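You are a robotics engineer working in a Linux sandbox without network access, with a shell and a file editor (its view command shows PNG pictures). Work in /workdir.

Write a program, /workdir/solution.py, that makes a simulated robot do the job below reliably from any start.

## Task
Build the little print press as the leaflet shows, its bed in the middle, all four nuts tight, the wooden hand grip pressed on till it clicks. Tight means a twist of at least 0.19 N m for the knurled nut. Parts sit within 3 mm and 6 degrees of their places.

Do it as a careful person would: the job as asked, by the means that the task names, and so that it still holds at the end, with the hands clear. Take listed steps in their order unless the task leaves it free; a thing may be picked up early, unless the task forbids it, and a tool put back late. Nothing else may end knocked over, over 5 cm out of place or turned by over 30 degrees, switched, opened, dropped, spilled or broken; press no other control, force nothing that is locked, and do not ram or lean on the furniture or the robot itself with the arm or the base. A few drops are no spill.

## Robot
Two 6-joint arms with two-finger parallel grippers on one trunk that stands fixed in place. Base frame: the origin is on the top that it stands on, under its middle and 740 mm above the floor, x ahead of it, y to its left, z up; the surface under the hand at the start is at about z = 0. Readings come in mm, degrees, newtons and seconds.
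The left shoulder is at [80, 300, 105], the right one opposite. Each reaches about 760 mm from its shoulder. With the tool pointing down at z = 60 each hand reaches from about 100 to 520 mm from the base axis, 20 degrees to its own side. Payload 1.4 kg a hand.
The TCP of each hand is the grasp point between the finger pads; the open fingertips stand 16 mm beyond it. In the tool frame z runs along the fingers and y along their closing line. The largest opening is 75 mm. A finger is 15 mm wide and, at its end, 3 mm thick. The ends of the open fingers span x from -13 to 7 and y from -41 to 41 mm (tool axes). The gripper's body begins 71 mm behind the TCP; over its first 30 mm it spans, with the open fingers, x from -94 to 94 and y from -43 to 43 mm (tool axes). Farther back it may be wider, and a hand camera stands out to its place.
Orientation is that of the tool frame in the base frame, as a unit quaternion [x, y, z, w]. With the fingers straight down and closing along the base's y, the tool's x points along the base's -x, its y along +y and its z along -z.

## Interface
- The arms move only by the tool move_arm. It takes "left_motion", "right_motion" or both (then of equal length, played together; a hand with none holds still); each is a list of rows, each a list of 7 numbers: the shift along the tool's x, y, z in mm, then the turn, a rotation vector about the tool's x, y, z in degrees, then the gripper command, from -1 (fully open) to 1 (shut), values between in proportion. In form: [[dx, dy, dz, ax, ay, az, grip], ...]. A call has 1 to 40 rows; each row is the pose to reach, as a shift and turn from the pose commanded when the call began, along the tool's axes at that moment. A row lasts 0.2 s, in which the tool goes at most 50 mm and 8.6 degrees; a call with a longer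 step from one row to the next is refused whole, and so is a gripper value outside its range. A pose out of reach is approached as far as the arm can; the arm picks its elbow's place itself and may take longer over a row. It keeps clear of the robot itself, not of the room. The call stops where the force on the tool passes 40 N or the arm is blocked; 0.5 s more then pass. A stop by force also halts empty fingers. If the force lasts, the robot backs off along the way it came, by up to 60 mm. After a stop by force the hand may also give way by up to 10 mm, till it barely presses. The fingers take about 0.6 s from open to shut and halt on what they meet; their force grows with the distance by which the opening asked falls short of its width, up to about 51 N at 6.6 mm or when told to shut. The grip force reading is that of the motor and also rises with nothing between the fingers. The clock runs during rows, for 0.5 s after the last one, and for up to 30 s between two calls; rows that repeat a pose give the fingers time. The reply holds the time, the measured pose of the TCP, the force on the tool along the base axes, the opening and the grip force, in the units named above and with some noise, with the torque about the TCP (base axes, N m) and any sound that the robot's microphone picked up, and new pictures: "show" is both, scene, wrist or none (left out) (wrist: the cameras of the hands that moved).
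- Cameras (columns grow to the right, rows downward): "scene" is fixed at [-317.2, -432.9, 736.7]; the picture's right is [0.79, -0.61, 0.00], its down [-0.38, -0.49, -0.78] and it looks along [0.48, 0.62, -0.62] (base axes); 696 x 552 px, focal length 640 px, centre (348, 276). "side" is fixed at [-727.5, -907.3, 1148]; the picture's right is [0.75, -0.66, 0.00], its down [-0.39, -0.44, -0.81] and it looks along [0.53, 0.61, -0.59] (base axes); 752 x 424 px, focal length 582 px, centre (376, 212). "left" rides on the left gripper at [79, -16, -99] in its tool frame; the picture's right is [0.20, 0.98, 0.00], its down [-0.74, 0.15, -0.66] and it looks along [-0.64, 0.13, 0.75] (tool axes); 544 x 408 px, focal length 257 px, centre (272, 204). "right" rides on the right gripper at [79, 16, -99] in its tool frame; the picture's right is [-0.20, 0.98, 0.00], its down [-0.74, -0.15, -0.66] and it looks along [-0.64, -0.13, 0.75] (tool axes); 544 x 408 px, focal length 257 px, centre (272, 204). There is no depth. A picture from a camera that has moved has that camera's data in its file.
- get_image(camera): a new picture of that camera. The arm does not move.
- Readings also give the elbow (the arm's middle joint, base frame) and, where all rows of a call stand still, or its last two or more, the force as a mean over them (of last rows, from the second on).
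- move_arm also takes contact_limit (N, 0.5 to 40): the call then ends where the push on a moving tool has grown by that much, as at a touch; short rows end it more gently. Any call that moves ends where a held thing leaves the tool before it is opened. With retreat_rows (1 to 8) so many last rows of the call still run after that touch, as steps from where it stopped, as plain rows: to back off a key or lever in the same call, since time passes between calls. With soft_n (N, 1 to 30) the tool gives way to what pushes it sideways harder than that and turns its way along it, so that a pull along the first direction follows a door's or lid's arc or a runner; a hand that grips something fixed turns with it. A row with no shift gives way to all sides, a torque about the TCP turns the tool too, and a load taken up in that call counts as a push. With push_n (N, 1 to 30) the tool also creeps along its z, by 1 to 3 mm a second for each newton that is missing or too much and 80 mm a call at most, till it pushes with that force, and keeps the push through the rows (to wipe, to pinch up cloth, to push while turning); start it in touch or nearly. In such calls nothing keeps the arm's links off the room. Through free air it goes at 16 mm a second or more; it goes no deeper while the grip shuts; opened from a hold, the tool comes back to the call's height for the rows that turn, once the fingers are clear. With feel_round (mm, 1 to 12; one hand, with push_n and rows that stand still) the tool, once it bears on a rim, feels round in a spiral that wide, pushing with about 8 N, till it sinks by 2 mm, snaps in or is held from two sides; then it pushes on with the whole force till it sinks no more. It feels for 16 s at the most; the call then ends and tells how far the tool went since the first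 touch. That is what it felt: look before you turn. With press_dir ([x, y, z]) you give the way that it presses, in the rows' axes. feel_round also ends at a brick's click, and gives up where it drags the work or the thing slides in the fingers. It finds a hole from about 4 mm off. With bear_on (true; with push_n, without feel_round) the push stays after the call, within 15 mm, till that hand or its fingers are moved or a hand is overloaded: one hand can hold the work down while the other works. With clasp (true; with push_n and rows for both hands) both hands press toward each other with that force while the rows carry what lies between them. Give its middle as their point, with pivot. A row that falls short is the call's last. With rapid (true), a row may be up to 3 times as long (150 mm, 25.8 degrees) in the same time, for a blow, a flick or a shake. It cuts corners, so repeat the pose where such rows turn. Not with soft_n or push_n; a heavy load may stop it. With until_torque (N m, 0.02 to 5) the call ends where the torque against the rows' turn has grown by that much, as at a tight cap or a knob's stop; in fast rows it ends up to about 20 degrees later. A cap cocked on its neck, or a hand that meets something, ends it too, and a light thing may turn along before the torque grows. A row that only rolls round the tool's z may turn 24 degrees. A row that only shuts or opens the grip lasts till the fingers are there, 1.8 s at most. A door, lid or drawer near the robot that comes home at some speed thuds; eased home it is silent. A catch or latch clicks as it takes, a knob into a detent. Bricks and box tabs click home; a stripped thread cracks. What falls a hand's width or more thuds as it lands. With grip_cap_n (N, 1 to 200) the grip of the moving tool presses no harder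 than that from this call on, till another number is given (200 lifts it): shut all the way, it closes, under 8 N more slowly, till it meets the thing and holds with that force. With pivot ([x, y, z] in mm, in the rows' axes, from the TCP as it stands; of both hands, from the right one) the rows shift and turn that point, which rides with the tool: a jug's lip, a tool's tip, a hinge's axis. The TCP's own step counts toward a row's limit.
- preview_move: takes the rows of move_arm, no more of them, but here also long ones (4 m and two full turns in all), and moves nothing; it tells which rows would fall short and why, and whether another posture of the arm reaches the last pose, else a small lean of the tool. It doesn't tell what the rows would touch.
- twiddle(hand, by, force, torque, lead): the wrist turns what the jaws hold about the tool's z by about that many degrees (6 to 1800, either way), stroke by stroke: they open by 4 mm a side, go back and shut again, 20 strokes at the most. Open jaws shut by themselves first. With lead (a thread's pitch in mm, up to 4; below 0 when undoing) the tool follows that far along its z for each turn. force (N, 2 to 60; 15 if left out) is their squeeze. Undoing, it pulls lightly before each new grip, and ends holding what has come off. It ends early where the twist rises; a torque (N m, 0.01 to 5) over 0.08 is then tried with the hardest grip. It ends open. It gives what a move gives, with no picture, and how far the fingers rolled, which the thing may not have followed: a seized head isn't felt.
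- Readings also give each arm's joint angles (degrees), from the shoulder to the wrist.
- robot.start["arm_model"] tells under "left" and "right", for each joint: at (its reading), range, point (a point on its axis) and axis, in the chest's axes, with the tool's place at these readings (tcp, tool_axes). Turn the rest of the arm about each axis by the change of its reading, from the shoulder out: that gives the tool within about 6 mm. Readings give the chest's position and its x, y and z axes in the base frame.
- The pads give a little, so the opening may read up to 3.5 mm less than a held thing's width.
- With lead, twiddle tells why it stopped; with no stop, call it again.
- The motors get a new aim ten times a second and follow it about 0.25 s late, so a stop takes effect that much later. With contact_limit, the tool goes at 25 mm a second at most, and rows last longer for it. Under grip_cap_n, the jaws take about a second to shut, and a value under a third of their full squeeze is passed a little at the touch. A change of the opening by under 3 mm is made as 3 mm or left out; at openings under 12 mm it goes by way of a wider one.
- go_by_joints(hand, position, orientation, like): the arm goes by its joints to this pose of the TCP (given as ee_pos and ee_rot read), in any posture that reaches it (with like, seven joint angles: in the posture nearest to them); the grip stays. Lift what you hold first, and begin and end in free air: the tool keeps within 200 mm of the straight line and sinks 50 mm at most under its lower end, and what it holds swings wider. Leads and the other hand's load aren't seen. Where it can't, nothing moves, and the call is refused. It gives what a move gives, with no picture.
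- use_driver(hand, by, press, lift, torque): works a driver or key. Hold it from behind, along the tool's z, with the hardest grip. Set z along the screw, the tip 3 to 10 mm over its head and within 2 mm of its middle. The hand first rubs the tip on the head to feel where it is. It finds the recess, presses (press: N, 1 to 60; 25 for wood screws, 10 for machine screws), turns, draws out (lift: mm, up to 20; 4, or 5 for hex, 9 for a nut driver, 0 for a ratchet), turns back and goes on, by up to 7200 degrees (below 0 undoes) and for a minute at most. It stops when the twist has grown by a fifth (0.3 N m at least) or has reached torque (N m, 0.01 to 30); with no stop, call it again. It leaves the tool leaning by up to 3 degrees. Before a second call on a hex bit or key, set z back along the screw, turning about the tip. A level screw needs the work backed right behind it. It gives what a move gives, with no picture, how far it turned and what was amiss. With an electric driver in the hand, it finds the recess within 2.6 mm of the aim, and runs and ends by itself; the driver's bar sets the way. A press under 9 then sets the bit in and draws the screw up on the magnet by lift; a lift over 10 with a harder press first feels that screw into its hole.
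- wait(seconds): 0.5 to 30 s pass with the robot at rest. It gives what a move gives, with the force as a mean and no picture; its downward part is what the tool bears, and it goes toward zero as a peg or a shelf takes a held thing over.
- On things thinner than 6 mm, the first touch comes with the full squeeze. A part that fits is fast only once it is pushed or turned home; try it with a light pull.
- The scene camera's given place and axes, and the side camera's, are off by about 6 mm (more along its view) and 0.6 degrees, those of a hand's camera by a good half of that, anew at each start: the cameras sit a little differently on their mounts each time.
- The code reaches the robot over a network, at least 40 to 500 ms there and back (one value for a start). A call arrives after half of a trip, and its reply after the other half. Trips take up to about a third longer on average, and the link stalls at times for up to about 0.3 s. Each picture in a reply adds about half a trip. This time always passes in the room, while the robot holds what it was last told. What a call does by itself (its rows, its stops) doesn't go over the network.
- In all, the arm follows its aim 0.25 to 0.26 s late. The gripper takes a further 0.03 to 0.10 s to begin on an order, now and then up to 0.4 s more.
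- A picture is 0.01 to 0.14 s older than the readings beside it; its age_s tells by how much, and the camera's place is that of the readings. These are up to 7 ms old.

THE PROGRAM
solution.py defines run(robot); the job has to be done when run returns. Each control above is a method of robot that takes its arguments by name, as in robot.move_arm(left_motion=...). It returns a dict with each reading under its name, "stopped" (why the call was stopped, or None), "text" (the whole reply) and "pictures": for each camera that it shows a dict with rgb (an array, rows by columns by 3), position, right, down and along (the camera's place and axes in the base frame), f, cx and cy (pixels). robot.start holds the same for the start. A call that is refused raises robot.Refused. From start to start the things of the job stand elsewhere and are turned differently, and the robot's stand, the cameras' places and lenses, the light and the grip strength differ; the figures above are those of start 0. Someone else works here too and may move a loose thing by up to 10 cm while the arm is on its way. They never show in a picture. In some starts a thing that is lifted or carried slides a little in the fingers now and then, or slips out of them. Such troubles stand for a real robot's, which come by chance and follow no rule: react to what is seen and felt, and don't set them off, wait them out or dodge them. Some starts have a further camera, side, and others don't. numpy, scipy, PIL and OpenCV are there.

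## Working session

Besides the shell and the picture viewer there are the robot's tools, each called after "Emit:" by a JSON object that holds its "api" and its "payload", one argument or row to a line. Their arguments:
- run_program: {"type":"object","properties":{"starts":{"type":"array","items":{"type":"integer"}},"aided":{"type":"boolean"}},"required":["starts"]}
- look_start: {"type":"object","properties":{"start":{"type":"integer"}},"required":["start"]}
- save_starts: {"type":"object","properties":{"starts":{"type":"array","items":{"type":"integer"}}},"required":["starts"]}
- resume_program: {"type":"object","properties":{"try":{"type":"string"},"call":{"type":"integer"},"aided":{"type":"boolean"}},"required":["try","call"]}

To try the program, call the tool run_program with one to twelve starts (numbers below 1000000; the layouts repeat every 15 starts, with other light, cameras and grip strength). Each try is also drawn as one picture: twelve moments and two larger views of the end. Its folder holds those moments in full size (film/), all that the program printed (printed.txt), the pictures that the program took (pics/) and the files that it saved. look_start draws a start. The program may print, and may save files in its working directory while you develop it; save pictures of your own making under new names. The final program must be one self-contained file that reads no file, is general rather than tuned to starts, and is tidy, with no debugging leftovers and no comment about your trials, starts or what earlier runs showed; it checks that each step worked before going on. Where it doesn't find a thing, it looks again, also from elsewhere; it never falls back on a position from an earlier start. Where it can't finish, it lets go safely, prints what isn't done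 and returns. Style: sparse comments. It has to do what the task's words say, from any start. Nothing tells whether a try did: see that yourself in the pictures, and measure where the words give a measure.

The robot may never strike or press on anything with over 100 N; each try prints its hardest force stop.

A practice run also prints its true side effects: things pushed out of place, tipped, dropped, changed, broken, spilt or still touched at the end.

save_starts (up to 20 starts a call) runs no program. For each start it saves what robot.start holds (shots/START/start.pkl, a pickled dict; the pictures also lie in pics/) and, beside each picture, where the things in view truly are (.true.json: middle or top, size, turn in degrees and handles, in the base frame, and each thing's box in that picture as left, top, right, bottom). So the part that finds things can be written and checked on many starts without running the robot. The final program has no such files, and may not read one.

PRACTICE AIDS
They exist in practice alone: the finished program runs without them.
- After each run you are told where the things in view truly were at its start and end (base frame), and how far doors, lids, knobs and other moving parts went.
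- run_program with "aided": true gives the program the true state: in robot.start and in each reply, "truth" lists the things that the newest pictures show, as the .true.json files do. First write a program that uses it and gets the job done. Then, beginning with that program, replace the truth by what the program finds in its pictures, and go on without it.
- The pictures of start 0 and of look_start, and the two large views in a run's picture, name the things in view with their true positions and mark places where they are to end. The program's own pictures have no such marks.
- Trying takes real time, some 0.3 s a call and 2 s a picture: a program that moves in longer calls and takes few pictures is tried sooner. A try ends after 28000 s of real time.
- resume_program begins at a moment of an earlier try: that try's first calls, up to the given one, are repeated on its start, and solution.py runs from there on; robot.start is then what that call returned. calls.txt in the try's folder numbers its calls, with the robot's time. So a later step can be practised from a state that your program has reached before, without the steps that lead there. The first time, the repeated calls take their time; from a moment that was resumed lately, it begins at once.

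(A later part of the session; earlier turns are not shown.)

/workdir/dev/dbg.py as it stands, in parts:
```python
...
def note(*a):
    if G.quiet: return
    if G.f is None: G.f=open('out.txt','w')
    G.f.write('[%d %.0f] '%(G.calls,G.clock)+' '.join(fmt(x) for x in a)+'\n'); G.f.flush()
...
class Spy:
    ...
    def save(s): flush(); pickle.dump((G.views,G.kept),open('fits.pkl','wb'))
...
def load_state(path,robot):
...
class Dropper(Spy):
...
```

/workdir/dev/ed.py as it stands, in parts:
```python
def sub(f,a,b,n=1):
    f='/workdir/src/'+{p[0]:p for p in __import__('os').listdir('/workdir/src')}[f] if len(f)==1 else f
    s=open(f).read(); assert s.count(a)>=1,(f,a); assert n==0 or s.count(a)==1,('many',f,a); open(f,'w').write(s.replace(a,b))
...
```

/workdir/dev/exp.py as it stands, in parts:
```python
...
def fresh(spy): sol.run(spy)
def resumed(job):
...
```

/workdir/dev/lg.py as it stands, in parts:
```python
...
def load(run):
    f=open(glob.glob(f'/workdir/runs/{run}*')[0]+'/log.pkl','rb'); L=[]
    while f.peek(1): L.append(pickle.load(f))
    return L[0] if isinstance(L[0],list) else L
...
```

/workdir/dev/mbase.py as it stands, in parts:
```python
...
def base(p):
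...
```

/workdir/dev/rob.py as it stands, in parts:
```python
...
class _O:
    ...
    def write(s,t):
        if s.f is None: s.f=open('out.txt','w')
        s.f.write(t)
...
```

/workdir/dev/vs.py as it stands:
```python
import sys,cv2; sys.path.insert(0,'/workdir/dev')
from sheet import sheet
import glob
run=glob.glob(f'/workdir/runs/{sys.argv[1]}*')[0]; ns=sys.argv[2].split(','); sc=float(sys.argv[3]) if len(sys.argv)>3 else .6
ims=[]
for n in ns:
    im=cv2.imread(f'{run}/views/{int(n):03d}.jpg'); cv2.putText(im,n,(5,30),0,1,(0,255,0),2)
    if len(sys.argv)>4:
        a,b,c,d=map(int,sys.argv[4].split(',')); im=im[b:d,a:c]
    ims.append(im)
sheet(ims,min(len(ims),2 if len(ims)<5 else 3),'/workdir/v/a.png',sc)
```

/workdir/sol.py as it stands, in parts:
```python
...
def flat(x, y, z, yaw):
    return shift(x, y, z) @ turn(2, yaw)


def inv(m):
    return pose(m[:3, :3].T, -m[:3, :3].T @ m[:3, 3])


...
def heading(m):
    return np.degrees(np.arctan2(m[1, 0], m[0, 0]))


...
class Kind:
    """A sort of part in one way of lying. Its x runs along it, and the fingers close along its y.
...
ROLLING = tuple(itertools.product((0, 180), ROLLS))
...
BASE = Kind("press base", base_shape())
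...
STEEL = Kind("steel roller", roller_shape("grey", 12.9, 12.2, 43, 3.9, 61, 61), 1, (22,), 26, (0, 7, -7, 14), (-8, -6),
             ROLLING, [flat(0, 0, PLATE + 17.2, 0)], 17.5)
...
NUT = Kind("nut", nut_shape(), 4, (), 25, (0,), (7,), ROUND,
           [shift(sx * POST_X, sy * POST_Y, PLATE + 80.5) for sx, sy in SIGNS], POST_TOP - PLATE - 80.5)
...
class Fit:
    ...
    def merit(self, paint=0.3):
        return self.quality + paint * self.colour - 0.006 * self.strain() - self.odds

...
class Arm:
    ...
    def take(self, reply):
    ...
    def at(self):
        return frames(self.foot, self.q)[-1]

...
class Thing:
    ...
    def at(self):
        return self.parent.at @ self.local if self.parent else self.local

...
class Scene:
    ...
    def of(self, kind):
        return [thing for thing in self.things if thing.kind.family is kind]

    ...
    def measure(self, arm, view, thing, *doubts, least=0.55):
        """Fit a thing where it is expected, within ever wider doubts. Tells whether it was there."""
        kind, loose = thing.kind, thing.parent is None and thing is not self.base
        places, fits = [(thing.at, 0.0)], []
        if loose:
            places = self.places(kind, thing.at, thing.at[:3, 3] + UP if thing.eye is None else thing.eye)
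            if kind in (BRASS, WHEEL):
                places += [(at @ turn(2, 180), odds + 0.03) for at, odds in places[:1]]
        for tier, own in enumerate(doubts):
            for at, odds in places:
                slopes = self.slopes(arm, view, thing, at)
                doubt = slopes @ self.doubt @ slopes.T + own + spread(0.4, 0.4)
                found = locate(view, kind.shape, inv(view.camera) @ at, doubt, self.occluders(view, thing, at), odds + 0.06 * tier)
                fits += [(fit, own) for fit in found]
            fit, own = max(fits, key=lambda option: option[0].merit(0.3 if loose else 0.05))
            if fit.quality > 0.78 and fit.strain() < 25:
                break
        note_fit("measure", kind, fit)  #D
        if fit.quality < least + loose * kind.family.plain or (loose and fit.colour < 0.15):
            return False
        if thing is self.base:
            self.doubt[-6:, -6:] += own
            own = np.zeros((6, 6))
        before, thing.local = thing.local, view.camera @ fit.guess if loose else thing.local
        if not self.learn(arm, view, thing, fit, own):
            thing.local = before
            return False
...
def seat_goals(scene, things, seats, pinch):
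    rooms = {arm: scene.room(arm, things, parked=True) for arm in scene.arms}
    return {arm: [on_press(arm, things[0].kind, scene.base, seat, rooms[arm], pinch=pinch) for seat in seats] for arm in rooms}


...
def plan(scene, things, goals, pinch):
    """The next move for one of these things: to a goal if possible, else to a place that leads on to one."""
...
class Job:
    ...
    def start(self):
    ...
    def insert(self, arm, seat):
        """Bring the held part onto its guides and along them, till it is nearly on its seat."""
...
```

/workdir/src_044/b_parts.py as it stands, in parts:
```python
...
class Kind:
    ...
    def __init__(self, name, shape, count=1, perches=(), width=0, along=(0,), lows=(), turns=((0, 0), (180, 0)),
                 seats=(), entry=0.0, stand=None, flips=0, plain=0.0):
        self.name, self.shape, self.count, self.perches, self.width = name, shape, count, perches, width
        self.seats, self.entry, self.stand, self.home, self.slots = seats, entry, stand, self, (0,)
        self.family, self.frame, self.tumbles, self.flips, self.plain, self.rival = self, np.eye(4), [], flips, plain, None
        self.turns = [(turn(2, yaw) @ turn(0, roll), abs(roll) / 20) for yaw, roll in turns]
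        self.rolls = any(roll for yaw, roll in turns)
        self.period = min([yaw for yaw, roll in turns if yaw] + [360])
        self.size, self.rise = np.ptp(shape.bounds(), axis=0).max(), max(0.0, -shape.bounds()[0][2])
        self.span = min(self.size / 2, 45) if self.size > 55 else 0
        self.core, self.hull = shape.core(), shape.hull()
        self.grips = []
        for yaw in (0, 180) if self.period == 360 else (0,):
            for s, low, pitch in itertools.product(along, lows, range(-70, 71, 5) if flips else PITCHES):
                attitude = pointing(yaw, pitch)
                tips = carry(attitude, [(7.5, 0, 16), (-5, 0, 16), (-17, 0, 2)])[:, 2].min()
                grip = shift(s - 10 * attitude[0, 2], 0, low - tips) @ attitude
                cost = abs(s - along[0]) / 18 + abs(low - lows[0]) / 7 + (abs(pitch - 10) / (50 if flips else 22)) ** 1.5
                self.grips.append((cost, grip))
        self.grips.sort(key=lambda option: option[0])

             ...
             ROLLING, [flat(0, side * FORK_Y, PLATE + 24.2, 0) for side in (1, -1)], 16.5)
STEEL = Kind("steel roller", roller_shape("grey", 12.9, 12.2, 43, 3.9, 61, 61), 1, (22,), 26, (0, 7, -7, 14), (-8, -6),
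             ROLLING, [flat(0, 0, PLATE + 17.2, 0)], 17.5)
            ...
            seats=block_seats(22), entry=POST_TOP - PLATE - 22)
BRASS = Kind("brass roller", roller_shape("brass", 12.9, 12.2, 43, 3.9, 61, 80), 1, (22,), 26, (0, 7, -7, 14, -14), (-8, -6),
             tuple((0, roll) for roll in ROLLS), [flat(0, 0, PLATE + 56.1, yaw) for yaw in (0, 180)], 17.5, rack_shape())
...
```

```bash
cd /workdir; cat src/g_plan.py
```

```text
# ---------------------------------------------------------------- choosing grips and views

STANDOFF, LIFT, PLAY, CLAMP = 70.0, 36.0, 7.0, 58.0
HAND_CORNERS = np.array([(85, 0, -107, 24), (-90, 0, -63, 1)])


def way_in(kind, seat):
    """The direction (base axes) from which a part comes to its seat, and from how far."""
    if kind is WHEEL:
        return seat[:3, 0], kind.entry + 22
    return UP, POST_TOP + 17 - seat[2, 3] - kind.shape.bounds()[0][2]


class Reach:
    """The ways in which an arm can hold a part at one place; moves are the steps to and from it."""

    def __init__(self, arm, kind, at, room, moves, opening, grips, turns, margin):
        self.arm, self.kind, self.at, self.room, self.moves, self.opening = arm, kind, at, room, moves, opening
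        self.turns, self.margin, self.hands = turns, 0.3 if grips else margin, [hand_balls(arm.sign, opening)] * len(moves)
        self.grips = grips or [grip for _, grip in kind.grips]
        tools = at @ np.array([m for m, _ in turns]) @ np.array(self.grips)[:, None]
        aloft = (tools[..., 2, :] @ np.c_[HAND_CORNERS[:, :3], np.ones(len(HAND_CORNERS))].T > HAND_CORNERS[:, 3]).all(2)
        spare = np.zeros(aloft.shape)
        spare[aloft] = np.min([arm.leeway(before @ tools[aloft] @ after) for before, after in moves], 0)
        self.costs = np.where(spare > 2.3 * self.margin, np.maximum(0, 12 - spare) / 5 + [cost for _, cost in turns], np.inf)
        for tool in arm.failed:
            self.costs += 4 * np.exp(-(((tools - tool) / (0.4, 0.4, 0.4, 20)) ** 2).sum((2, 3)))
        self.bounds, self.checked = self.costs.min(1), {}

    def cost(self, g, t):
        if (g, t) not in self.checked:
            least, tool = np.inf if np.isfinite(self.costs[g, t]) else -np.inf, self.at @ self.turns[t][0] @ self.grips[g]
            for (before, after), hand in zip(self.moves, self.hands):
                if least > self.margin:
                    least = min(least, self.room.clearance(joints(self.arm.foot, before @ tool @ after), hand))
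            self.checked[g, t] = self.costs[g, t] + max(0, 6 - least) / 2.5 if least > self.margin else np.inf
        return self.checked[g, t]

    def possible(self):
        return any(np.isfinite(self.best(g)[0]) for g in np.flatnonzero(np.isfinite(self.bounds)))

    def best(self, g):
        """The cost of grip g here, and the part's turn that goes with it."""
        best = np.inf, None
        for t in np.argsort(self.costs[g]):
            if self.costs[g, t] < best[0] and self.cost(g, t) < best[0]:
                best = self.cost(g, t), self.turns[t][0]
        self.bounds[g] = best[0]
        return best


def on_table(arm, kind, at, room, grips=None, pinch=0, turns=None, opening=None):
    """In a pinch the hand stands off less; it may lean, so that the part tilts as it is gripped (1), or come less open (2)."""
    same, turns, standoff = np.eye(4), turns or kind.turns, 48 if pinch else STANDOFF
    if pinch and not kind.rolls:
        neck, leans = shift(z=kind.shape.bounds()[1][2] - 8), (0, 10, -10, 18, -18, 25, -25) if pinch == 1 else (0, 8, -8)
        turns = [(m @ neck @ turn(0, lean) @ inv(neck), cost + abs(lean) / 5) for m, cost in turns for lean in leans]
    moves = [(same, shift(z=-d)) for d in (0, 18, 38, standoff)] + [(shift(z=d), same) for d in (LIFT / 2, LIFT)]
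    opening = opening or min(OPEN, kind.width + 2 * (PLAY, PLAY + 2, PLAY / 2)[pinch])
    reach = Reach(arm, kind, at, room, moves, opening, grips, turns, 0.6 if pinch else 1.3)
    reach.pinch, reach.standoff, reach.seat, reach.rest = pinch, standoff, None, kind
    reach.hands[3] = hand_balls(arm.sign, OPEN)
    return reach


def on_press(arm, kind, base, seat, room, grips=None, pinch=0):
    way, rise = way_in(kind, seat)
    moves = [(shift(*(base.at[:3, :3] @ way * d)), np.eye(4)) for d in np.linspace(0, rise, int(rise / 22) + 2)]
    reach = Reach(arm, kind, base.at @ seat, room, moves, kind.width + 7, grips, kind.turns, 0.6 if pinch else 1.3)
    reach.seat = seat
    return reach


Move = collections.namedtuple("Move", "cost grip source take goal put")


def best_move(pairs, limit=np.inf):
    """The cheapest way from a source to a goal, among these pairs of reaches."""
    best = None
    options = [(kind_cost + a.bounds[g] + b.bounds[g], i, g) for i, (a, b) in enumerate(pairs)
               for g, (kind_cost, _) in enumerate(a.kind.grips)]
    for bound, i, g in sorted(options):
        if bound >= limit:
            break
        (source, goal), (cost, grip) = pairs[i], pairs[i][0].kind.grips[g]
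        for reach in sorted((goal, source), key=lambda reach: len(reach.turns)):
            if cost + source.bounds[g] + goal.bounds[g] < limit:
                reach.best(g)
        if cost + source.bounds[g] + goal.bounds[g] < limit:
            limit = cost + source.bounds[g] + goal.bounds[g]
            best = Move(limit, grip, source, source.best(g)[1], goal, goal.best(g)[1])
    return best


def free_places(scene, thing, kind):
    """Poses on bare table for a thing that is to lie as this kind, those near the middle first."""
    room = scene.room(scene.arms[0], [thing], parked=True)
    middle = np.array([260, np.clip((scene.base.at[1, 3] + thing.at[1, 3]) / 4, -120, 120)])
    spots = itertools.product(range(100, 460, 30), range(-420, int(min(421, scene.left_edge - 120)), 30))
    for x, y in sorted(spots, key=lambda p: np.linalg.norm(p - middle)):
        for yaw in (0,) if kind.period <= 20 else RNG.permutation(np.arange(0, 360, 30))[:5]:
            at = flat(x, y, kind.rise, yaw)
            if room.gaps_to(placed(at, kind.hull[::3])).min() > 18 and room.gaps_to(np.array([(x, y, 10, 20.0)])).min() > 10:
                yield at


def seat_goals(scene, things, seats, pinch):
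    rooms = {arm: scene.room(arm, things, parked=True) for arm in scene.arms}
    return {arm: [on_press(arm, things[0].kind, scene.base, seat, rooms[arm], pinch=pinch) for seat in seats] for arm in rooms}


def turn_goals(scene, thing, kind, count=16):
    """Places to put a fallen part down at, turned in the hand so that it lies nearer to the right way up."""
    rooms, goals = {arm: scene.room(arm, [thing], parked=True) for arm in scene.arms}, {arm: [] for arm in scene.arms}
    rest = next(other for other in [kind.family] + kind.family.tumbles if other.flips == kind.flips - 1)
    ways, onward = kind.ways_down(rest), turn_goals(scene, thing, rest, 4) if rest.flips else None
    for at in itertools.islice(free_places(scene, thing, rest), 0, 3 * count, 3):
        there = [on_table(arm, rest, at, rooms[arm]) for arm in rooms] if onward else []
        move = best_move([(reach, goal) for reach in there for goal in onward[reach.arm]], 8)
        extra = 0 if onward is None else move.cost if move else 8
        for arm in rooms:
            goals[arm].append(on_table(arm, kind, at, rooms[arm], turns=[(m, cost + extra) for m, cost in ways]))
            goals[arm][-1].rest = rest
    return goals


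def plan(scene, things, goals, pinch):
    """The next move for one of these things: to a goal if possible, else to a place that leads on to one."""
    kind = things[0].kind
    rooms = {(arm, thing): scene.room(arm, [thing], parked=True) for arm in scene.arms for thing in things}
    sources = {key: on_table(key[0], kind, key[1].at, room, pinch=pinch) for key, room in rooms.items()}
    for (arm, thing), source in sources.items():
        source.thing = thing
    best = best_move([(source, goal) for source in sources.values() for goal in goals[source.arm]])
    if best and kind.flips:
        return best
    limit = best.cost - 3 if best else np.inf
    givers = {key for key, source in sources.items() if source.possible()}
    takers = {arm: [goal for goal in goals[arm] if goal.possible()] for arm in scene.arms}
    for thing in things:
        arms = [arm for arm in scene.arms if (arm, thing) in givers]
        for count, at in enumerate(free_places(scene, thing, kind) if arms and any(takers.values()) else ()):
            if limit < 1.5 or count > (30 if best else 120):
                break
            there = [on_table(arm, kind, at, rooms[arm, thing]) for arm in scene.arms if arm in arms or takers[arm]]
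            onward = best_move([(reach, goal) for reach in there for goal in takers[reach.arm]], limit)
            first = onward and best_move([(sources[r.arm, thing], r) for r in there if r.arm in arms], limit - onward.cost)
            if first:
                best, limit = first, first.cost + onward.cost - 0.3
    return best


def axle_sides(scene):
    """The seats of the brass roller that leave its long axle where the hand grip can best be put on."""
    costs, real = [], scene.things
    for brass, wheel in zip(BRASS.seats, WHEEL.seats):
        scene.things = [thing for thing in real if thing.kind.family not in (BRASS, YOKE, NUT, WHEEL)]
        for kind, seat in [(BRASS, brass)] + [(kind, seat) for kind in (YOKE, NUT) for seat in kind.seats]:
            scene.things.append(Thing(kind, seat, scene.base))
        reaches = [on_press(arm, WHEEL, scene.base, wheel, scene.room(arm, parked=True), pinch=1) for arm in scene.arms]
        cost = min(reach.best(g)[0] + WHEEL.grips[g][0] for reach in reaches for g in range(len(WHEEL.grips)))
        scene.things.append(Thing(WHEEL, wheel, scene.base))
        costs.append(min(cost, 50) + min([option[0] for option in clamps(scene, wheel)] + [50]))
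    scene.things = real
    note("axle sides", costs)  #D
    return [seat for seat, cost in zip(BRASS.seats, costs) if cost < min(costs) + 2]


def longest_stroke(scene, nut):
    """An arm and its tool poses, from the nut's centre, for the longest clockwise turn of a nut on its post."""
    options, centre = [], shift(*nut.at[:3, 3])
    for arm in scene.arms:
        room, hand = scene.room(arm, [nut], parked=True), hand_balls(arm.sign, NUT.width + 14)
        bearing = np.degrees(np.arctan2(*(centre[:3, 3] - arm.foot)[1::-1]))
        for cost, grip in NUT.grips:
            tools = np.array([turn(2, bearing + yaw) @ grip for yaw in range(110, -111, -10)])
            spare = np.minimum(*(arm.leeway(centre @ shift(z=z) @ tools) for z in (-8, 10)))
            good = [s > 4 and room.clearance(joints(arm.foot, centre @ shift(z=-5) @ tool), hand) > 1.5 for s, tool in zip(spare, tools)]
            runs, count = ndimage.label(good)
            for run in range(1, count + 1):
                steps = np.flatnonzero(runs == run)
                extra = max(0, len(steps) - 17) // 2
                steps = steps[extra:len(steps) - extra]
                options.append((len(steps) - 1.5 * cost + (apart(arm.at, centre)[0] < 100), arm, tools[steps]))
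    _, arm, tools = max(options, key=lambda option: option[0], default=(0, None, ()))
    if len(tools) < 3:
        raise Trouble("no way to turn the nut")
    return arm, tools


def clamps(scene, seat):
    """Arms and tool poses, from the wheel's seat, that have the yoke and the wheel between the fingers."""
    options, frame = [], scene.base.at @ seat
    for arm in scene.arms:
        room, hand = scene.room(arm, parked=True), hand_balls(arm.sign, CLAMP)
        for side, pitch, lean, depth in itertools.product((1, -1), range(-15, 61, 15), (0, 8, 16), (6, 10, 14, 17)):
            attitude = turn(1, lean) @ pointing(90 * side, pitch)
            tip = carry(pointing(90 * side, pitch), (-1, 0, -depth)) + (13, 0, 0)
            tool = shift(*(tip - carry(attitude, (1, 20 * np.sign(attitude[0, 1]), 16)))) @ attitude
            path = [frame @ tool @ shift(z=-d) for d in (0, 15, 40)]
            if arm.leeway(np.array(path)).min() > 4:
                spare = min(room.clearance(q, hand) for q in joints(arm.foot, np.array(path)))
                if spare > 1:
                    options.append((depth / 4 + lean / 8 + max(0, 3 - spare) + abs(pitch - 10) / 40, arm, tool))
    return sorted(options, key=lambda option: option[0])


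def bed_views(scene):
    """For each end of the bed an arm and joint angles that show it from across, so that its height hardly matters."""
    bed, rooms = scene.of(BED)[0], {arm: scene.room(arm, parked=True) for arm in scene.arms}
    for side in (1, -1):
        end, options = bed.at @ shift(side * BED.size / 2, 0, 8), []
        for arm, yaw, pitch, far in itertools.product(scene.arms, range(0, 360, 15), (0, 15, 30), (85, 60)):
            tool = shift(*end[:3, 3]) @ pointing(yaw, pitch) @ shift(-35, 0, -far)
            eye = (inv(end) @ tool @ arm.mount)[:3, 3]
            if arm.leeway(tool) > 5:
                options.append((abs(side * eye[0] / eye[2] - 0.1) + pitch / 200 - far / 500, arm, joints(arm.foot, tool)))
        options.sort(key=lambda option: option[0])
        yield from itertools.islice(((arm, q) for _, arm, q in options if rooms[arm].clearance(q, arm.hand(OPEN)) > 10), 1)


class Survey:
    """Chooses postures that show the parts of the table that have not been seen lately."""

    def __init__(self, scene):
        self.scene = scene
        cells = np.array([(x, y, 8.0) for x in range(-90, 700, 25) for y in range(-900, 901, 25) if np.hypot(x - 60, abs(y) - 300) < 640])
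        self.cells = cells[scene.trunk[0].distance(cells) > 12]
        self.wanted, self.postures, self.clear = np.ones(len(self.cells)), {}, {}
        for arm in scene.arms:
            qs = RNG.uniform((-105, -45, -25, 40, -60, -108), (105, 25, 65, 82, 60, 108), (3500, 6))
            tools = np.array([frames(arm.foot, q)[-1] for q in qs])
            keep = (tools[:, 2, 3] > 150) & (tools[:, 2, 3] < 280) & (tools[:, 2, 2] < -0.65) & (arm.leeway(tools) > 5)
            self.postures[arm] = qs[keep], tools[keep] @ arm.mount
            view = View(scene.robot.start["pictures"][arm.side])
            view.camera = arm.at @ arm.mount
            arm.mask(view)
            self.clear[arm] = view, cv2.erode(view.free, np.ones((55, 55)), borderValue=0)
            view.rgb = view.tint = view.smooth = view.grain = view.linear = None  #D

    def shown(self, arm, cameras):
        """For each camera pose, which cells lie near enough, well clear of the fingers and not behind the robot."""
        view, clear = self.clear[arm]
        eyes = np.float32(cameras[:, None, :3, 3])
        points = (np.float32(self.cells) - eyes) @ np.float32(cameras[:, :3, :3])
        return (lookup(clear, view.project(points), cv2.INTER_NEAREST) > 0) & ((points ** 2).sum(2) < 325 ** 2)

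    def next_view(self):
        scene = self.scene

        def around(point, radius):
            return np.exp(-(np.linalg.norm(self.cells - point, axis=1) / radius) ** 2)

        missing = scene.missing()
        weights = around(np.median([t.at[:3, 3] for t in scene.things if t.sure] or [(280, 0, 0)], 0), 430)
        weights += 15 * np.max([around(spot, 35) for kind, spot in scene.hints if kind in missing] + [0 * weights], 0)
        for thing in scene.things:
            if not thing.sure or thing.evidence <= 0.8:
                weights += 15 * around(thing.at[:3, 3], 35) + 2 * around(thing.at[:3, 3], 110) * (not thing.sure)
        weights *= scene.within_reach(self.cells)
        for shape, at in scene.leaflet.obstacles():
            weights *= shape.distance(carry(inv(at), self.cells)) > 0
        options = []
        for arm in scene.arms:
            qs, cameras = self.postures[arm]
            scores = self.shown(arm, cameras) @ (weights * self.wanted) * RNG.uniform(0.9, 1, len(qs))
            scores *= (cameras[:, 1, 3] > scene.right_edge() + 150) / (1 + np.abs(qs - arm.q).max(1) / 400)
            options += [(scores[i], arm, qs[i]) for i in np.argsort(-scores)[:150]]
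        rooms = {arm: scene.room(arm, parked=True) for arm in scene.arms}
        for _, arm, q in sorted(options, key=lambda option: -option[0]):
            if rooms[arm].clearance(q, arm.hand(OPEN)) > 18:
                return arm, q
        return None

    def mark(self, arm, view):
        shown = self.shown(arm, view.camera[None])[0]
        clear = view.shows(carry(inv(view.camera), self.cells))
        self.wanted[shown] *= np.where(clear[shown], 0.12, 0.4)

    def start_over(self):
        self.wanted[:], self.scene.hints = 1, []
```

```bash
cd /workdir; cat dev/ed.py | head -30; sed -n 1,60p dev/dbg.py; cat dev/onpress.py | head -50; cat dev/build.sh
```

```text
def sub(f,a,b,n=1):
    f='/workdir/src/'+{p[0]:p for p in __import__('os').listdir('/workdir/src')}[f] if len(f)==1 else f
    s=open(f).read(); assert s.count(a)>=1,(f,a); assert n==0 or s.count(a)==1,('many',f,a); open(f,'w').write(s.replace(a,b))
def cut(f,a,b,new):
    "replace from the start of a up to (not including) b; b None = end"
    f='/workdir/src/'+{p[0]:p for p in __import__('os').listdir('/workdir/src')}[f]
    s=open(f).read(); i=s.index(a); j=len(s) if b is None else s.index(b,i+1); open(f,'w').write(s[:i]+new+s[j:])
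import numpy as np, cv2, os, time, pickle
np.set_printoptions(precision=2,suppress=True,linewidth=200)
class G: scene=None; f=None; n=0; view=None; img=None; quiet=False; calls=0; clock=0; save=True; t0=time.time(); fits=[]; views={}
def fmt(a):
    if isinstance(a,(float,np.floating)): return '%.2f'%a
    return str(a)
def note(*a):
    if G.quiet: return
    if G.f is None: G.f=open('out.txt','w')
    G.f.write('[%d %.0f] '%(G.calls,G.clock)+' '.join(fmt(x) for x in a)+'\n'); G.f.flush()
def flush():
    if G.img is not None and G.save:
        os.makedirs('views',exist_ok=True); cv2.imwrite('views/%03d.jpg'%G.n,G.img[::-1,::-1],[1,92]); G.img=None
def note_view(view,arm):
    flush(); G.n+=1; G.view=view; G.views[G.n]=dict(camera=view.camera.copy(),free=np.packbits(view.free),tool=arm.at,side=arm.side,gap=arm.gap,call=len(G.spy.L)-1)
    im=(255*(view.rgb[:,:,::-1]/255.)**.8).astype('u1'); G.img=cv2.resize(im,None,fx=2,fy=2,interpolation=cv2.INTER_CUBIC)
    note('view',G.n,arm.side,'tcp',arm.at[:3,3],'gap',arm.gap,'q',arm.read_q.round())
def note_fit(tag,kind,fit):
    import sol
    at=fit.view.camera@fit.seen
    G.fits.append((tag,kind.name,fit.quality,fit.colour,fit.share,at)); keep_fit(tag,kind,fit)
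    note('  ',tag,kind.name,'q %.2f c %.2f s %.2f'%(fit.quality,fit.colour,fit.share),at[:3,3].round(1),'yaw %.1f'%sol.heading(at),'far %.0f'%np.linalg.norm(fit.seen[:3,3]))
    if G.img is not None and (tag!='anew' or fit.quality>.55):
        col=(0,255,0) if fit.quality>.62 else (255,0,255)
        for q in sol.Outline(fit.view,fit.shape,fit.seen,fit.others).uv: cv2.circle(G.img,tuple(np.int32(np.round(((q+.5)*2-.5)*16))),9,col,-1,cv2.LINE_AA,4)
class Spy:
    def __init__(s,robot): G.spy=s; s.r=robot; s.start=robot.start; s.Refused=robot.Refused; s.L=[]; s.out=open('log.pkl','wb'); s.add(('start',{},robot.start))
    def add(s,x): pickle.dump(x,s.out); s.out.flush(); s.L.append(None)
    def __getattr__(s,name):
        def call(**k):
            r=getattr(s.r,name)(**k); G.calls+=1; G.clock=r.get('clock',G.clock); s.add((name,k,r))
            snd=[l for l in r['text'].split('\n') if 'sound' in l or 'hear' in l or 'microphone' in l]
            if snd: note('SOUND',snd)
            return r
        return call
    def save(s): flush(); pickle.dump((G.views,G.kept),open('fits.pkl','wb'))
def keep_fit(tag,kind,fit):
    import sol
    names={id(k.shape):('shape',k.name) for k in (sol.BASE,)+sol.PARTS}; names.update({id(k.stand):('stand',k.name) for k in sol.PARTS if k.stand})
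    held=any(a.load and a.load.kind is kind and sol.apart(a.load.at,fit.view.camera@fit.guess)[0]<12 for a in G.scene.arms) if G.scene else False
    G.kept.append((G.n,tag,kind.name,fit.quality,fit.seen,fit.view.camera.copy(),dict(guess=fit.guess,prior=fit.prior,held=held,own=kind.family is kind,others=[(names.get(id(s)),a) for s,a in fit.others])))
G.kept=[]
def _consts():
    import sol
    return {**{k.name:k for k in (sol.BASE,sol.FINGERS)+sol.PARTS},**{k.name+str(i):t for k in sol.PARTS for i,t in enumerate(k.tumbles)}}
def note_state(job):
    G.scene=job.scene
    if G.quiet: return
    C=_consts(); ids={id(v):k for k,v in C.items()}; ids[id(job.robot)]='robot'
    class P(pickle.Pickler):
        def persistent_id(s,o): return ids.get(id(o))
    os.makedirs('states',exist_ok=True); lf=job.scene.leaflet; poses,lf.poses=lf.poses,None
    P(open('states/%d.pkl'%G.calls,'wb')).dump(job); lf.poses=poses
def load_state(path,robot):
    import sol
    C=_consts(); C['robot']=robot
    class U(pickle.Unpickler):
        def persistent_load(s,k): return C[k]
    job=U(open(path,'rb')).load(); sc=job.scene; sc.leaflet.poses=sol.Leaflet().poses
    for a in sc.arms: slot=sc.slots[a.side]; a.errors=sc.state[slot[0]:slot[-1]+1]
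# replay the views after a state through scan(): python dev/onpress.py RUN STATE NVIEWS [-v]
import sys; sys.path[:0]=['/workdir','/workdir/dev']
import os; os.environ['OMP_NUM_THREADS']='1'
from lg import *
import time,dbg,sol
cv2.setNumThreads(1)
class Fake:
    def __init__(s,L): s.L=L; s.start=L[0][2]; s.i=0
    def wait(s,**k): return s.L[s.i-1][2]
    def get_image(s,**k): return s.L[s.i][2]
run,st,nv=sys.argv[1],int(sys.argv[2]),int(sys.argv[3]); verbose='-v' in sys.argv
L=load(run); R=Fake(L); os.chdir('/workdir/v')
job=dbg.load_state(f'/workdir/runs/{run}/states/{st}.pkl',R); sc=job.scene
dbg.G.quiet=not verbose; dbg.G.save=verbose; dbg.G.spy=R; dbg.G.f=sys.stdout
n0=sum(1 for n,k,r in L[:st+1] if n=='get_image' and k['camera'] in('left','right')); dbg.G.n=n0
print('missing',[k.name for k in sc.missing()],'fallen',[k.name for k in sc.fallen])
n=0; old=set(sc.things)
for i in range(st+1,len(L)):
    name,k,r=L[i]
    if name!='get_image' or k['camera'] not in('left','right'): continue
    R.i=i; n+=1; arm=sc.arms[k['camera']=='right']; sc.other(arm).take(L[i-1][2])
    if n>nv: break
    t0=time.time(); v=sc.look(arm); sc.scan(arm,v,list(sc.things))
    print('view',n0+n,'%.1fs'%(time.time()-t0),[(t.kind.name,t.kind.count,t.at[:3,3].round().tolist(),round(heading(t.at)),t.at[2,:3].round(2).tolist(),t.sure,round(t.evidence,1),bool(t.parent)) for t in sc.things if t not in old],flush=True)
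dbg.flush()
cd /workdir; cat src/*.py > sol.py; printf '\nfrom dbg import note, note_view, note_fit, note_state\n' >> sol.py
cat src/*.py | grep -v '#D$' > final.py
```

```bash
cd /workdir; python - <<'E'
import sys; sys.path.insert(0,'dev')
from ed import *
sub('f','''        kind, loose = thing.kind, thing.parent is None and thing is not self.base
        places, fits = [(thing.at, 0.0)], []
''','''        kind, loose = thing.kind, thing.parent is None and thing is not self.base
        # On the press, one part's outline is much like another's: the paint has to match too.
        painted = loose or thing.parent is self.base and not thing.done and kind.family not in (BASE, NUT, STEEL)
        places, fits = [(thing.at, 0.0)], []
''')
sub('f','option[0].merit(0.3 if loose else 0.05))','option[0].merit(0.3 if painted else 0.05))')
sub('f','or (loose and fit.colour < 0.15):','or (painted and fit.colour < 0.15):')
E
sh dev/build.sh
cat > dev/plan208.py <<'E'
import sys; sys.path[:0]=['/workdir','/workdir/dev']
import os; os.environ['OMP_NUM_THREADS']='1'
from lg import *
import time,dbg,sol
from sol import *
class Fake:
    def __init__(s,L): s.L=L; s.start=L[0][2]; s.i=0
run,st=sys.argv[1],int(sys.argv[2])
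L=load(run); R=Fake(L); os.chdir('/workdir/v')
job=dbg.load_state(f'/workdir/runs/{run}/states/{st}.pkl',R); sc=job.scene
for t in sc.things: print(t.kind.name,t.at[:3,3].round(1),round(heading(t.at)),t.sure,t.done,bool(t.parent))
print({k.name:(a[:3,3],heading(a)) for k,a in sc.stands.items()})
t=sc.of(STEEL)[0]; t.sure=True
for z in (None,18):
  if z: t.local=inv(sc.base.at)@flat(254,13,18,heading(t.at))
  for along in ((0,7,-7,14),(0,7,-7,14,22,-22,30,-30,36,-36)):
    K=Kind("steel roller", STEEL.shape, 1, (22,), 26, along, (-8, -6,-3), ROLLING, STEEL.seats, 17.5); STEEL.grips=K.grips
    for pinch in range(3):
        t0=time.time(); m=plan(sc,[t],seat_goals(sc,[t],STEEL.seats,pinch),pinch)
        print(z,len(along),pinch,m and (m.cost,m.source.arm.side,m.grip[:3,3],m.goal.seat is not None,m.take[:3,2]),round(time.time()-t0,1))
E
python dev/plan208.py 044_start208 239; python dev/vs.py 044_start208 $(grep -E "^\[23[0-9] .*view" runs/044_start208/out.txt | awk '{print $4}' | head -2 | tr '\n' ',' | sed 's/,$//') 0.7
```

```text
press base [341.6 232.   -0.3] 0 True False False
nut [ 310.  -160.6    0. ] 0 True False False
brass roller [282.1 -19.8  22. ] -91 True False False
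white guide roller [341.7 297.   37.8] 0 True True True
white guide roller [342.2 167.2  38.1] 0 True True True
hand grip [ 233.  -175.1   31. ] -91 True False False
lino block [158.6 243.6   0. ] 86 True False False
nut [ 514.1 -214.6   -0. ] 0 True False False
nut [ 378.2 -141.8   -0. ] 0 True False False
nut [ 103.4 -155.     0. ] 0 True False False
bed [377.5 507.6  12.6] 86 True False False
yoke [542.  476.7  -0.1] 132 True False False
short bearing block [289.7 231.8  14.1] 90 True True True
short bearing block [393.7 232.2  13.3] 90 True True True
tall bearing block [300.3 661.2  -0.1] 61 True False False
yoke [300.  519.7  -0. ] 59 True False False
tall bearing block [259.4 428.3  -0. ] 53 True False False
steel roller [251.5  10.   14.9] 87 False False True
{'brass roller': (array([282.11, -19.76,  -0.02]), np.float64(-91.2597421248535)), 'hand grip': (array([ 232.99, -175.08,   -0.01]), np.float64(-91.3812135342467)), 'bed': (array([377.5 , 507.63,  -0.42]), np.float64(85.52336732649775))}
None 4 0 None 4.5
None 4 1 None 4.7
None 4 2 None 4.7
None 10 0 (np.float64(4.021140062399862), 'right', array([34.61,  0.  , 10.89]), False, array([0., 0., 1.])) 20.2
None 10 1 (np.float64(5.057676790741596), 'left', array([-39.75,   0.  ,  14.64]), False, array([0., 0., 1.])) 22.3
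None 10 2 (np.float64(3.757200583189864), 'right', array([36.,  0., 10.]), False, array([0., 0., 1.])) 19.3
18 4 0 None 4.8
18 4 1 None 5.3
18 4 2 None 5.1
18 10 0 (np.float64(4.8248808110244354), 'left', array([-39.75,   0.  ,  14.64]), False, array([0., 0., 1.])) 25.8
18 10 1 (np.float64(5.362274399870304), 'left', array([-39.75,   0.  ,  14.64]), False, array([0.  , 0.26, 0.97])) 25.4
18 10 2 (np.float64(3.3346715357118835), 'right', array([34.61,  0.  , 10.89]), False, array([0., 0., 1.])) 16.8
```

```bash
cd /workdir; python - <<'E'
import sys; sys.path.insert(0,'dev')
from ed import *
sub('b','''1, (22,), 26, (0, 7, -7, 14), (-8, -6),''','''1, (22,), 26, (0, 7, -7, 14, 35, -35), (-8, -6),''')
sub('b','''1, (22,), 26, (0, 7, -7, 14, -14), (-8, -6),''','''1, (22,), 26, (0, 7, -7, 14, -14, 35, -35), (-8, -6),''')
sub('b','''                self.grips.append((cost, grip))
''','''                # A heavy roller is taken by its end only where nothing else will do.
                self.grips.append((cost + 5 * (self.rolls and abs(s) > 30), grip))
''')
E
sh dev/build.sh; awk -F'[][ ]' '$2>=1053 && $2<=1150' runs/044_start202/out.txt | cut -c1-150 | head -70; ls runs/044_start202/states | tr '\n' ' '
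```

```text
[1053 1726] DROP nut [473.3, -207.8, 135.3]
[1053 1726]   stop right test drop [1.  0.5 0.5] []
[1053 1726] no way right False [ 11.25  22.63 -14.75  60.9    7.66 -22.  ] [ 53.52   4.9    3.58  63.96  14.19 -36.37]
[1053 1726] TROUBLE the nut has slipped
[1060 1734] view 161 right tcp [ 390.65 -178.1   174.66] gap 74.90 q [ 37.  15.  -7.  77. -21. -65.]
[1060 1734]    measure press base q 0.92 c 0.92 s 0.18 [218.6 -74.3  -1.7] yaw 92.4 far 361
[1060 1734]    learn press base d [-2.3  -0.73 -1.77] [-0.01  0.54  0.17] strain 2.3
[1066 1747] view 162 left tcp [411.55 395.74 158.9 ] gap 74.50 q [-8. 18.  4. 69. 43. 73.]
[1070 1754] view 163 left tcp [212.22 386.77 164.15] gap 74.50 q [ 20. -33.  30.  70.   3.  25.]
[1076 1763] view 164 right tcp [288.1  -96.17 171.64] gap 74.90 q [ 21. -21.  35.  45.  26.  96.]
[1076 1763]    measure press base q 0.81 c 0.95 s 0.27 [218.3 -70.6   0.2] yaw 92.0 far 294
[1076 1763]    learn press base d [ 1.94 -0.44  0.36] [ 0.02  0.2  -0.21] strain 3.0
[1080 1768] view 165 right tcp [ 355.4  -317.56  166.51] gap 74.90 q [-15.   6.  -0.  79.  12.  48.]
[1080 1768]    measure hand grip q 0.95 c 0.86 s 0.86 [ 238.  -474.4   32. ] yaw -90.3 far 342
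[1080 1768]    learn hand grip d [-1.39  0.17  1.05] [ 0.1  -0.47 -0.82] strain 0.4
[1086 1779] view 166 left tcp [334.22 122.6  151.83] gap 74.50 q [-32.   9.  -2.  77. -17.  73.]
[1086 1779]    measure press base q 0.85 c 0.41 s 0.40 [218.3 -71.1  -0.6] yaw 91.9 far 386
[1086 1779]    learn press base d [ 0.62 -0.2  -0.42] [-0.44 -0.03 -0.29] strain 1.1
[1092 1791] view 167 right tcp [128.75 -96.99 154.96] gap 74.90 q [ 44. -17.  28.  72.  26.  52.]
[1092 1791]    measure press base q 0.86 c 0.83 s 0.30 [217.1 -71.6   0.3] yaw 91.9 far 313
[1092 1791]    learn press base d [0.07 1.21 0.47] [ 0.71 -0.01 -0.24] strain 2.3
[1096 1798] view 168 right tcp [ 389.44 -167.25  160.47] gap 74.90 q [-0.  9.  9. 67. 38. 93.]
[1096 1798]    measure press base q 0.81 c 0.95 s 0.44 [218.1 -73.6  -1. ] yaw 92.1 far 357
[1096 1798]    learn press base d [-1.93 -0.08 -0.96] [-0.19  0.53  0.06] strain 1.8
[1100 1804] view 169 right tcp [ 202.37 -466.01  158.92] gap 74.90 q [-69. -27.  31.  72.  12.  92.]
[1100 1804]    measure hand grip q 0.84 c 0.86 s 0.88 [ 237.8 -474.8   32.7] yaw -90.3 far 245
[1100 1804]    learn hand grip d [-0.42  0.19  1.67] [ 0.15  0.31 -0.07] strain 0.3
[1106 1819] view 170 left tcp [245.64 373.35 160.66] gap 74.50 q [-23. -44.  51.  68.  40. 105.]
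[1106 1819]    anew nut q 0.35 c 0.54 s 1.00 [305.  537.3  -1.3] yaw -95.0 far 332
[1106 1819]    anew nut q 0.42 c 0.46 s 1.00 [302.8 528.4   0.7] yaw 85.9 far 325
[1106 1819]    anew nut q 0.40 c 0.42 s 1.00 [306.  532.9   0.2] yaw 61.7 far 329
[1106 1819]    anew nut q 0.38 c 0.41 s 1.00 [305.4 533.    0.1] yaw 0.0 far 329
[1106 1819]    anew nut q 0.28 c 0.15 s 1.00 [110.5 525.4   0.6] yaw -80.3 far 328
[1106 1819]    anew nut q 0.41 c 0.48 s 0.57 [102.  536.2   1.1] yaw 37.1 far 335
[1106 1819]    anew nut q 0.23 c 0.20 s 0.80 [106.2 526.5  -0.6] yaw -138.0 far 331
[1112 1833] view 171 right tcp [ 225.87 -356.69  151.09] gap 74.90 q [ 23. -26.  39.  75. -33. -41.]
[1112 1833]    measure hand grip q 0.95 c 0.89 s 0.88 [ 239.3 -474.    33.8] yaw -89.6 far 264
[1112 1833]    learn hand grip d [-1.24  1.79  2.81] [ 0.29 -0.13  0.73] strain 0.9
[1118 1843] view 172 left tcp [419.36 132.12 178.78] gap 74.50 q [-10.  11.  -1.  52. -38.  -0.]
[1122 1849] view 173 left tcp [244.48 205.15 182.03] gap 74.50 q [ -6. -38.  34.  67. -13. -74.]
[1126 1859] view 174 left tcp [409.09 395.85 153.09] gap 74.50 q [-8. 17.  6. 68. 43. 73.]
[1126 1859]    anew nut q 0.34 c 0.49 s 1.00 [485.  535.6   0.2] yaw -97.4 far 329
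[1126 1859]    anew nut q 0.39 c 0.41 s 1.00 [482.1 529.   -0.2] yaw -73.0 far 325
[1126 1859]    anew nut q 0.30 c 0.47 s 1.00 [481.6 525.7   1.7] yaw 81.5 far 322
[1126 1859]    anew nut q 0.38 c 0.29 s 1.00 [480.1 524.1  -0.1] yaw 0.0 far 322
[1126 1859]    anew nut q 0.36 c 0.30 s 1.00 [482.  526.8   1.1] yaw -0.0 far 323
[1132 1872] view 175 right tcp [ 380.71 -218.74  163.97] gap 74.90 q [ 21.   9.  -4.  80.   2. -83.]
[1132 1872]    measure nut q 0.24 c -0.00 s 1.00 [ 486.4 -218.4    3.6] yaw 34.1 far 294
[1132 1872]    measure press base q 0.88 c 0.90 s 0.32 [217.  -73.6  -2. ] yaw 92.1 far 389
[1132 1872]    learn press base d [-1.53  0.8  -1.89] [-0.27  0.04  0.03] strain 2.6
[1136 1878] view 176 right tcp [ 383.63 -140.29  167.17] gap 74.90 q [ 39.   6.   5.  57. -19. -36.]
[1136 1878]    measure press base q 0.81 c 0.74 s 0.14 [219.5 -71.7  -1.4] yaw 92.0 far 285
[1136 1878]    learn press base d [ 0.47 -1.94 -1.05] [-0.16 -0.17 -0.02] strain 1.7
[1140 1883] view 177 right tcp [ 415.84 -286.32  181.33] gap 74.90 q [ 17.   6.   1.  60. -25. -28.]
[1144 1888] view 178 right tcp [ 200.88 -179.42  165.67] gap 74.90 q [ 75. -39.  40.  64. -29. -31.]
[1144 1888]    measure press base q 0.85 c 0.64 s 0.40 [218.8 -71.7   0.8] yaw 91.9 far 318
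[1144 1888]    learn press base d [ 0.58 -0.95  1.35] [ 0.03 -0.49 -0.15] strain 0.9
[1144 1888] TROUBLE no nut found
[1150 1900] view 179 left tcp [190.86  -2.39 166.44] gap 74.50 q [-43.  16.   0.  77. -42. -39.]
[1150 1900]    measure press base q 0.84 c 0.71 s 0.42 [216.  -71.6   1. ] yaw 91.8 far 301
[1150 1900]    learn press base d [0.77 2.03 1.47] [ 0.07  0.28 -0.3 ] strain 2.7
1035.pkl 1086.pkl 110.pkl 1144.pkl 1208.pkl 1266.pkl 1322.pkl 133.pkl 1385.pkl 139.pkl 1447.pkl 1512.pkl 1578.pkl 1641.pkl 1706.pkl 176.pkl 1770.pkl 180.pkl 1834.pkl 1898.pkl 214.pkl 244.pkl 340.pkl 368.pkl 393.pkl 405.pkl 429.pkl 435.pkl 467.pkl 501.pkl 535.pkl 569.pkl 593.pkl 597.pkl 633.pkl 668.pkl 691.pkl 697.pkl 733.pkl 75.pkl 763.pkl 842.pkl 871.pkl 952.pkl 979.pkl 
```

View /workdir/runs/044_start202/film.png

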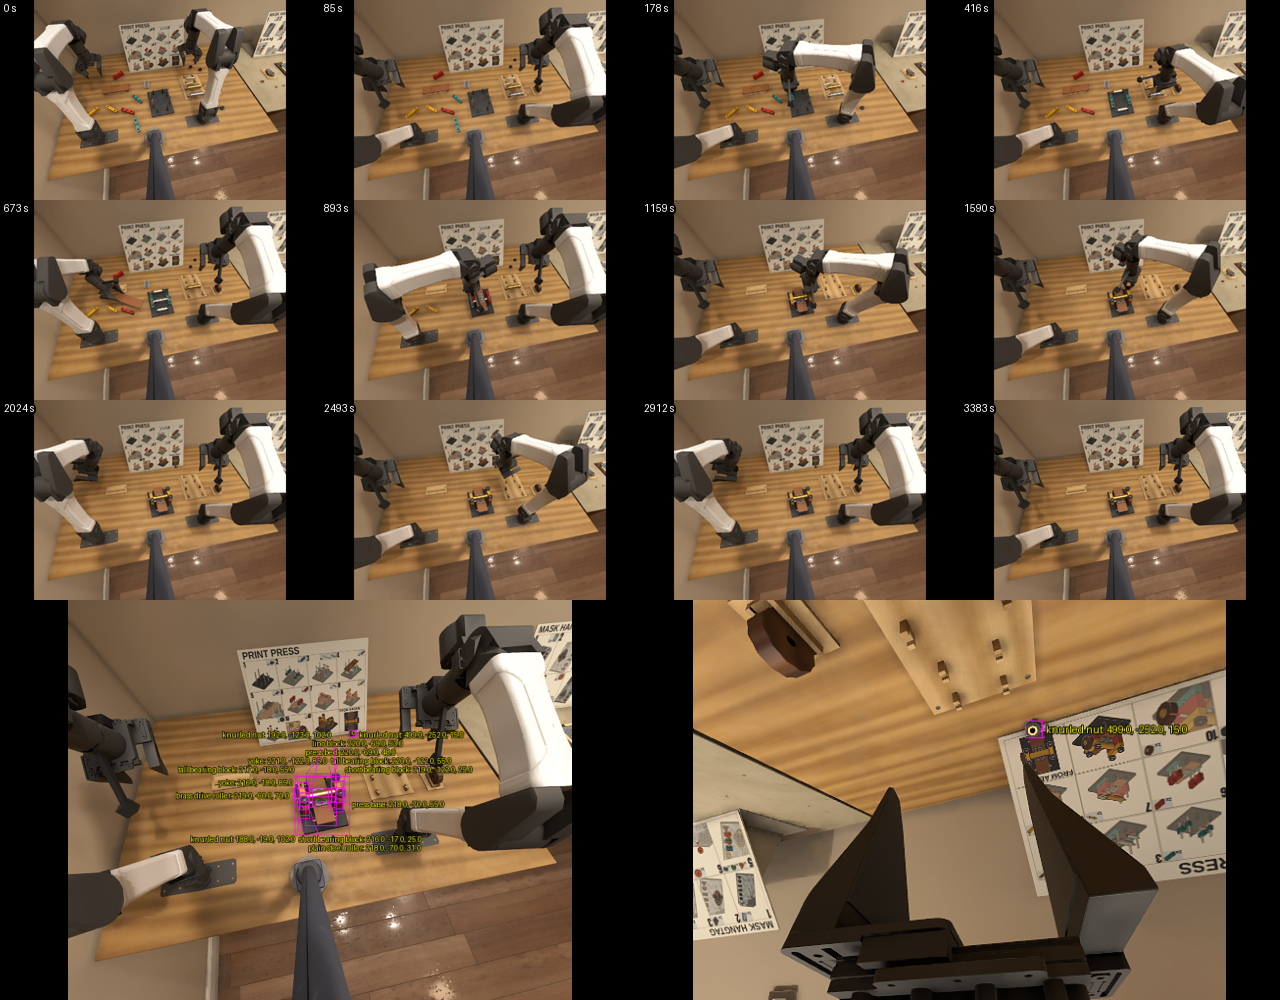

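```bash
cd /workdir; cat dev/wrapper.py; cat dev/resume.txt dev/drops.txt; ls runs/044_start207/states | tr '\n' ' '
```

```text
import sys; sys.path[:0]=['/workdir','/workdir/dev']
import traceback, dbg, seed, exp
from sol import *
def run(robot):
    p,*kinds=open('/workdir/dev/drops.txt').read().strip().split(',')
    spy=dbg.Dropper(robot,float(p),kinds) if float(p) else dbg.Spy(robot)
    try:
        if robot.start['clock']>1: exp.resumed(dbg.load_state(open('/workdir/dev/resume.txt').read().strip(),spy))
        else: exp.fresh(spy)
    except Exception:
        dbg.note(traceback.format_exc()); print(traceback.format_exc()[-100:])
    finally: spy.save()
/workdir/runs/042_start110/states/408.pkl
0
1033.pkl 1090.pkl 1142.pkl 1146.pkl 1150.pkl 1154.pkl 1158.pkl 1162.pkl 1166.pkl 1170.pkl 1174.pkl 1178.pkl 1182.pkl 1186.pkl 1190.pkl 121.pkl 156.pkl 196.pkl 233.pkl 270.pkl 304.pkl 341.pkl 365.pkl 400.pkl 434.pkl 472.pkl 497.pkl 51.pkl 520.pkl 554.pkl 584.pkl 613.pkl 648.pkl 686.pkl 690.pkl 732.pkl 736.pkl 766.pkl 845.pkl 884.pkl 89.pkl 940.pkl 990.pkl 
```

```bash
cd /workdir; cat > dev/wrapper.py <<'E'
import sys; sys.path[:0]=['/workdir','/workdir/dev']
import traceback, dbg, seed, exp
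from sol import *
def run(robot):
    p,*kinds=open('/workdir/dev/drops.txt').read().strip().split(',')
    spy=dbg.Dropper(robot,float(p),kinds) if float(p) else dbg.Spy(robot)
    try:
        if robot.start['clock']>1:
            rows=[l.split() for l in open('/workdir/dev/resume.txt').read().strip().split('\n')]
            exp.resumed(dbg.load_state(min(rows,key=lambda r:abs(float(r[0])-robot.start['clock']))[1],spy))
        else: exp.fresh(spy)
    except Exception:
        dbg.note(traceback.format_exc()); print(traceback.format_exc()[-100:])
    finally: spy.save()
E
cp dev/wrapper.py solution.py; cat dev/exp.py; printf '838 /workdir/runs/044_start207/states/520.pkl\n428 /workdir/runs/044_start208/states/233.pkl\n' > dev/resume.txt; sed -n '519,521p' runs/044_start207/calls.txt | cut -c1-100; sed -n '232,234p' runs/044_start208/calls.txt | cut -c1-100
```

```text
import dbg,sol
from dbg import note
from sol import *
def fresh(spy): sol.run(spy)
def resumed(job):
    import os
    if os.path.exists('/workdir/dev/upto.txt'): sol.PARTS=sol.PARTS; last=open('/workdir/dev/upto.txt').read().strip()
    else: last=None
    if last:
        for kind in PARTS:
            job.persist(lambda: job.advance(kind), lambda: job.done(kind), 7 + 2 * kind.count)
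            if kind.name==last or not job.done(kind): break
    else: job.build()
    note('LEFT',job.undone()); print(job.undone())
    for arm in job.scene.arms: job.park(arm)
519 838.0 s wait
520 838.2 s get_image
521 840.3 s preview_move
232 427.9 s wait
233 428.3 s get_image
234 438.8 s preview_move
```

```bash
cd /workdir; python - <<'E'
s=open('dev/wrapper.py').read()
s=s.replace("exp.resumed(dbg.load_state(min(rows,key=lambda r:abs(float(r[0])-robot.start['clock']))[1],spy))","row=min(rows,key=lambda r:abs(float(r[0])-robot.start['clock'])); exp.resumed(dbg.load_state(row[1],spy),' '.join(row[2:]))")
open('dev/wrapper.py','w').write(s)
s=open('dev/exp.py').read()
i=s.index("def resumed"); j=s.index("    if last:")
open('dev/exp.py','w').write(s[:i]+"def resumed(job,last=None):\n"+s[j:])
E
cp dev/wrapper.py solution.py; printf '838 /workdir/runs/044_start207/states/520.pkl yoke\n428 /workdir/runs/044_start208/states/233.pkl steel roller\n' > dev/resume.txt; cat dev/exp.py
```

```text
import dbg,sol
from dbg import note
from sol import *
def fresh(spy): sol.run(spy)
def resumed(job,last=None):
    if last:
        for kind in PARTS:
            job.persist(lambda: job.advance(kind), lambda: job.done(kind), 7 + 2 * kind.count)
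            if kind.name==last or not job.done(kind): break
    else: job.build()
    note('LEFT',job.undone()); print(job.undone())
    for arm in job.scene.arms: job.park(arm)
```

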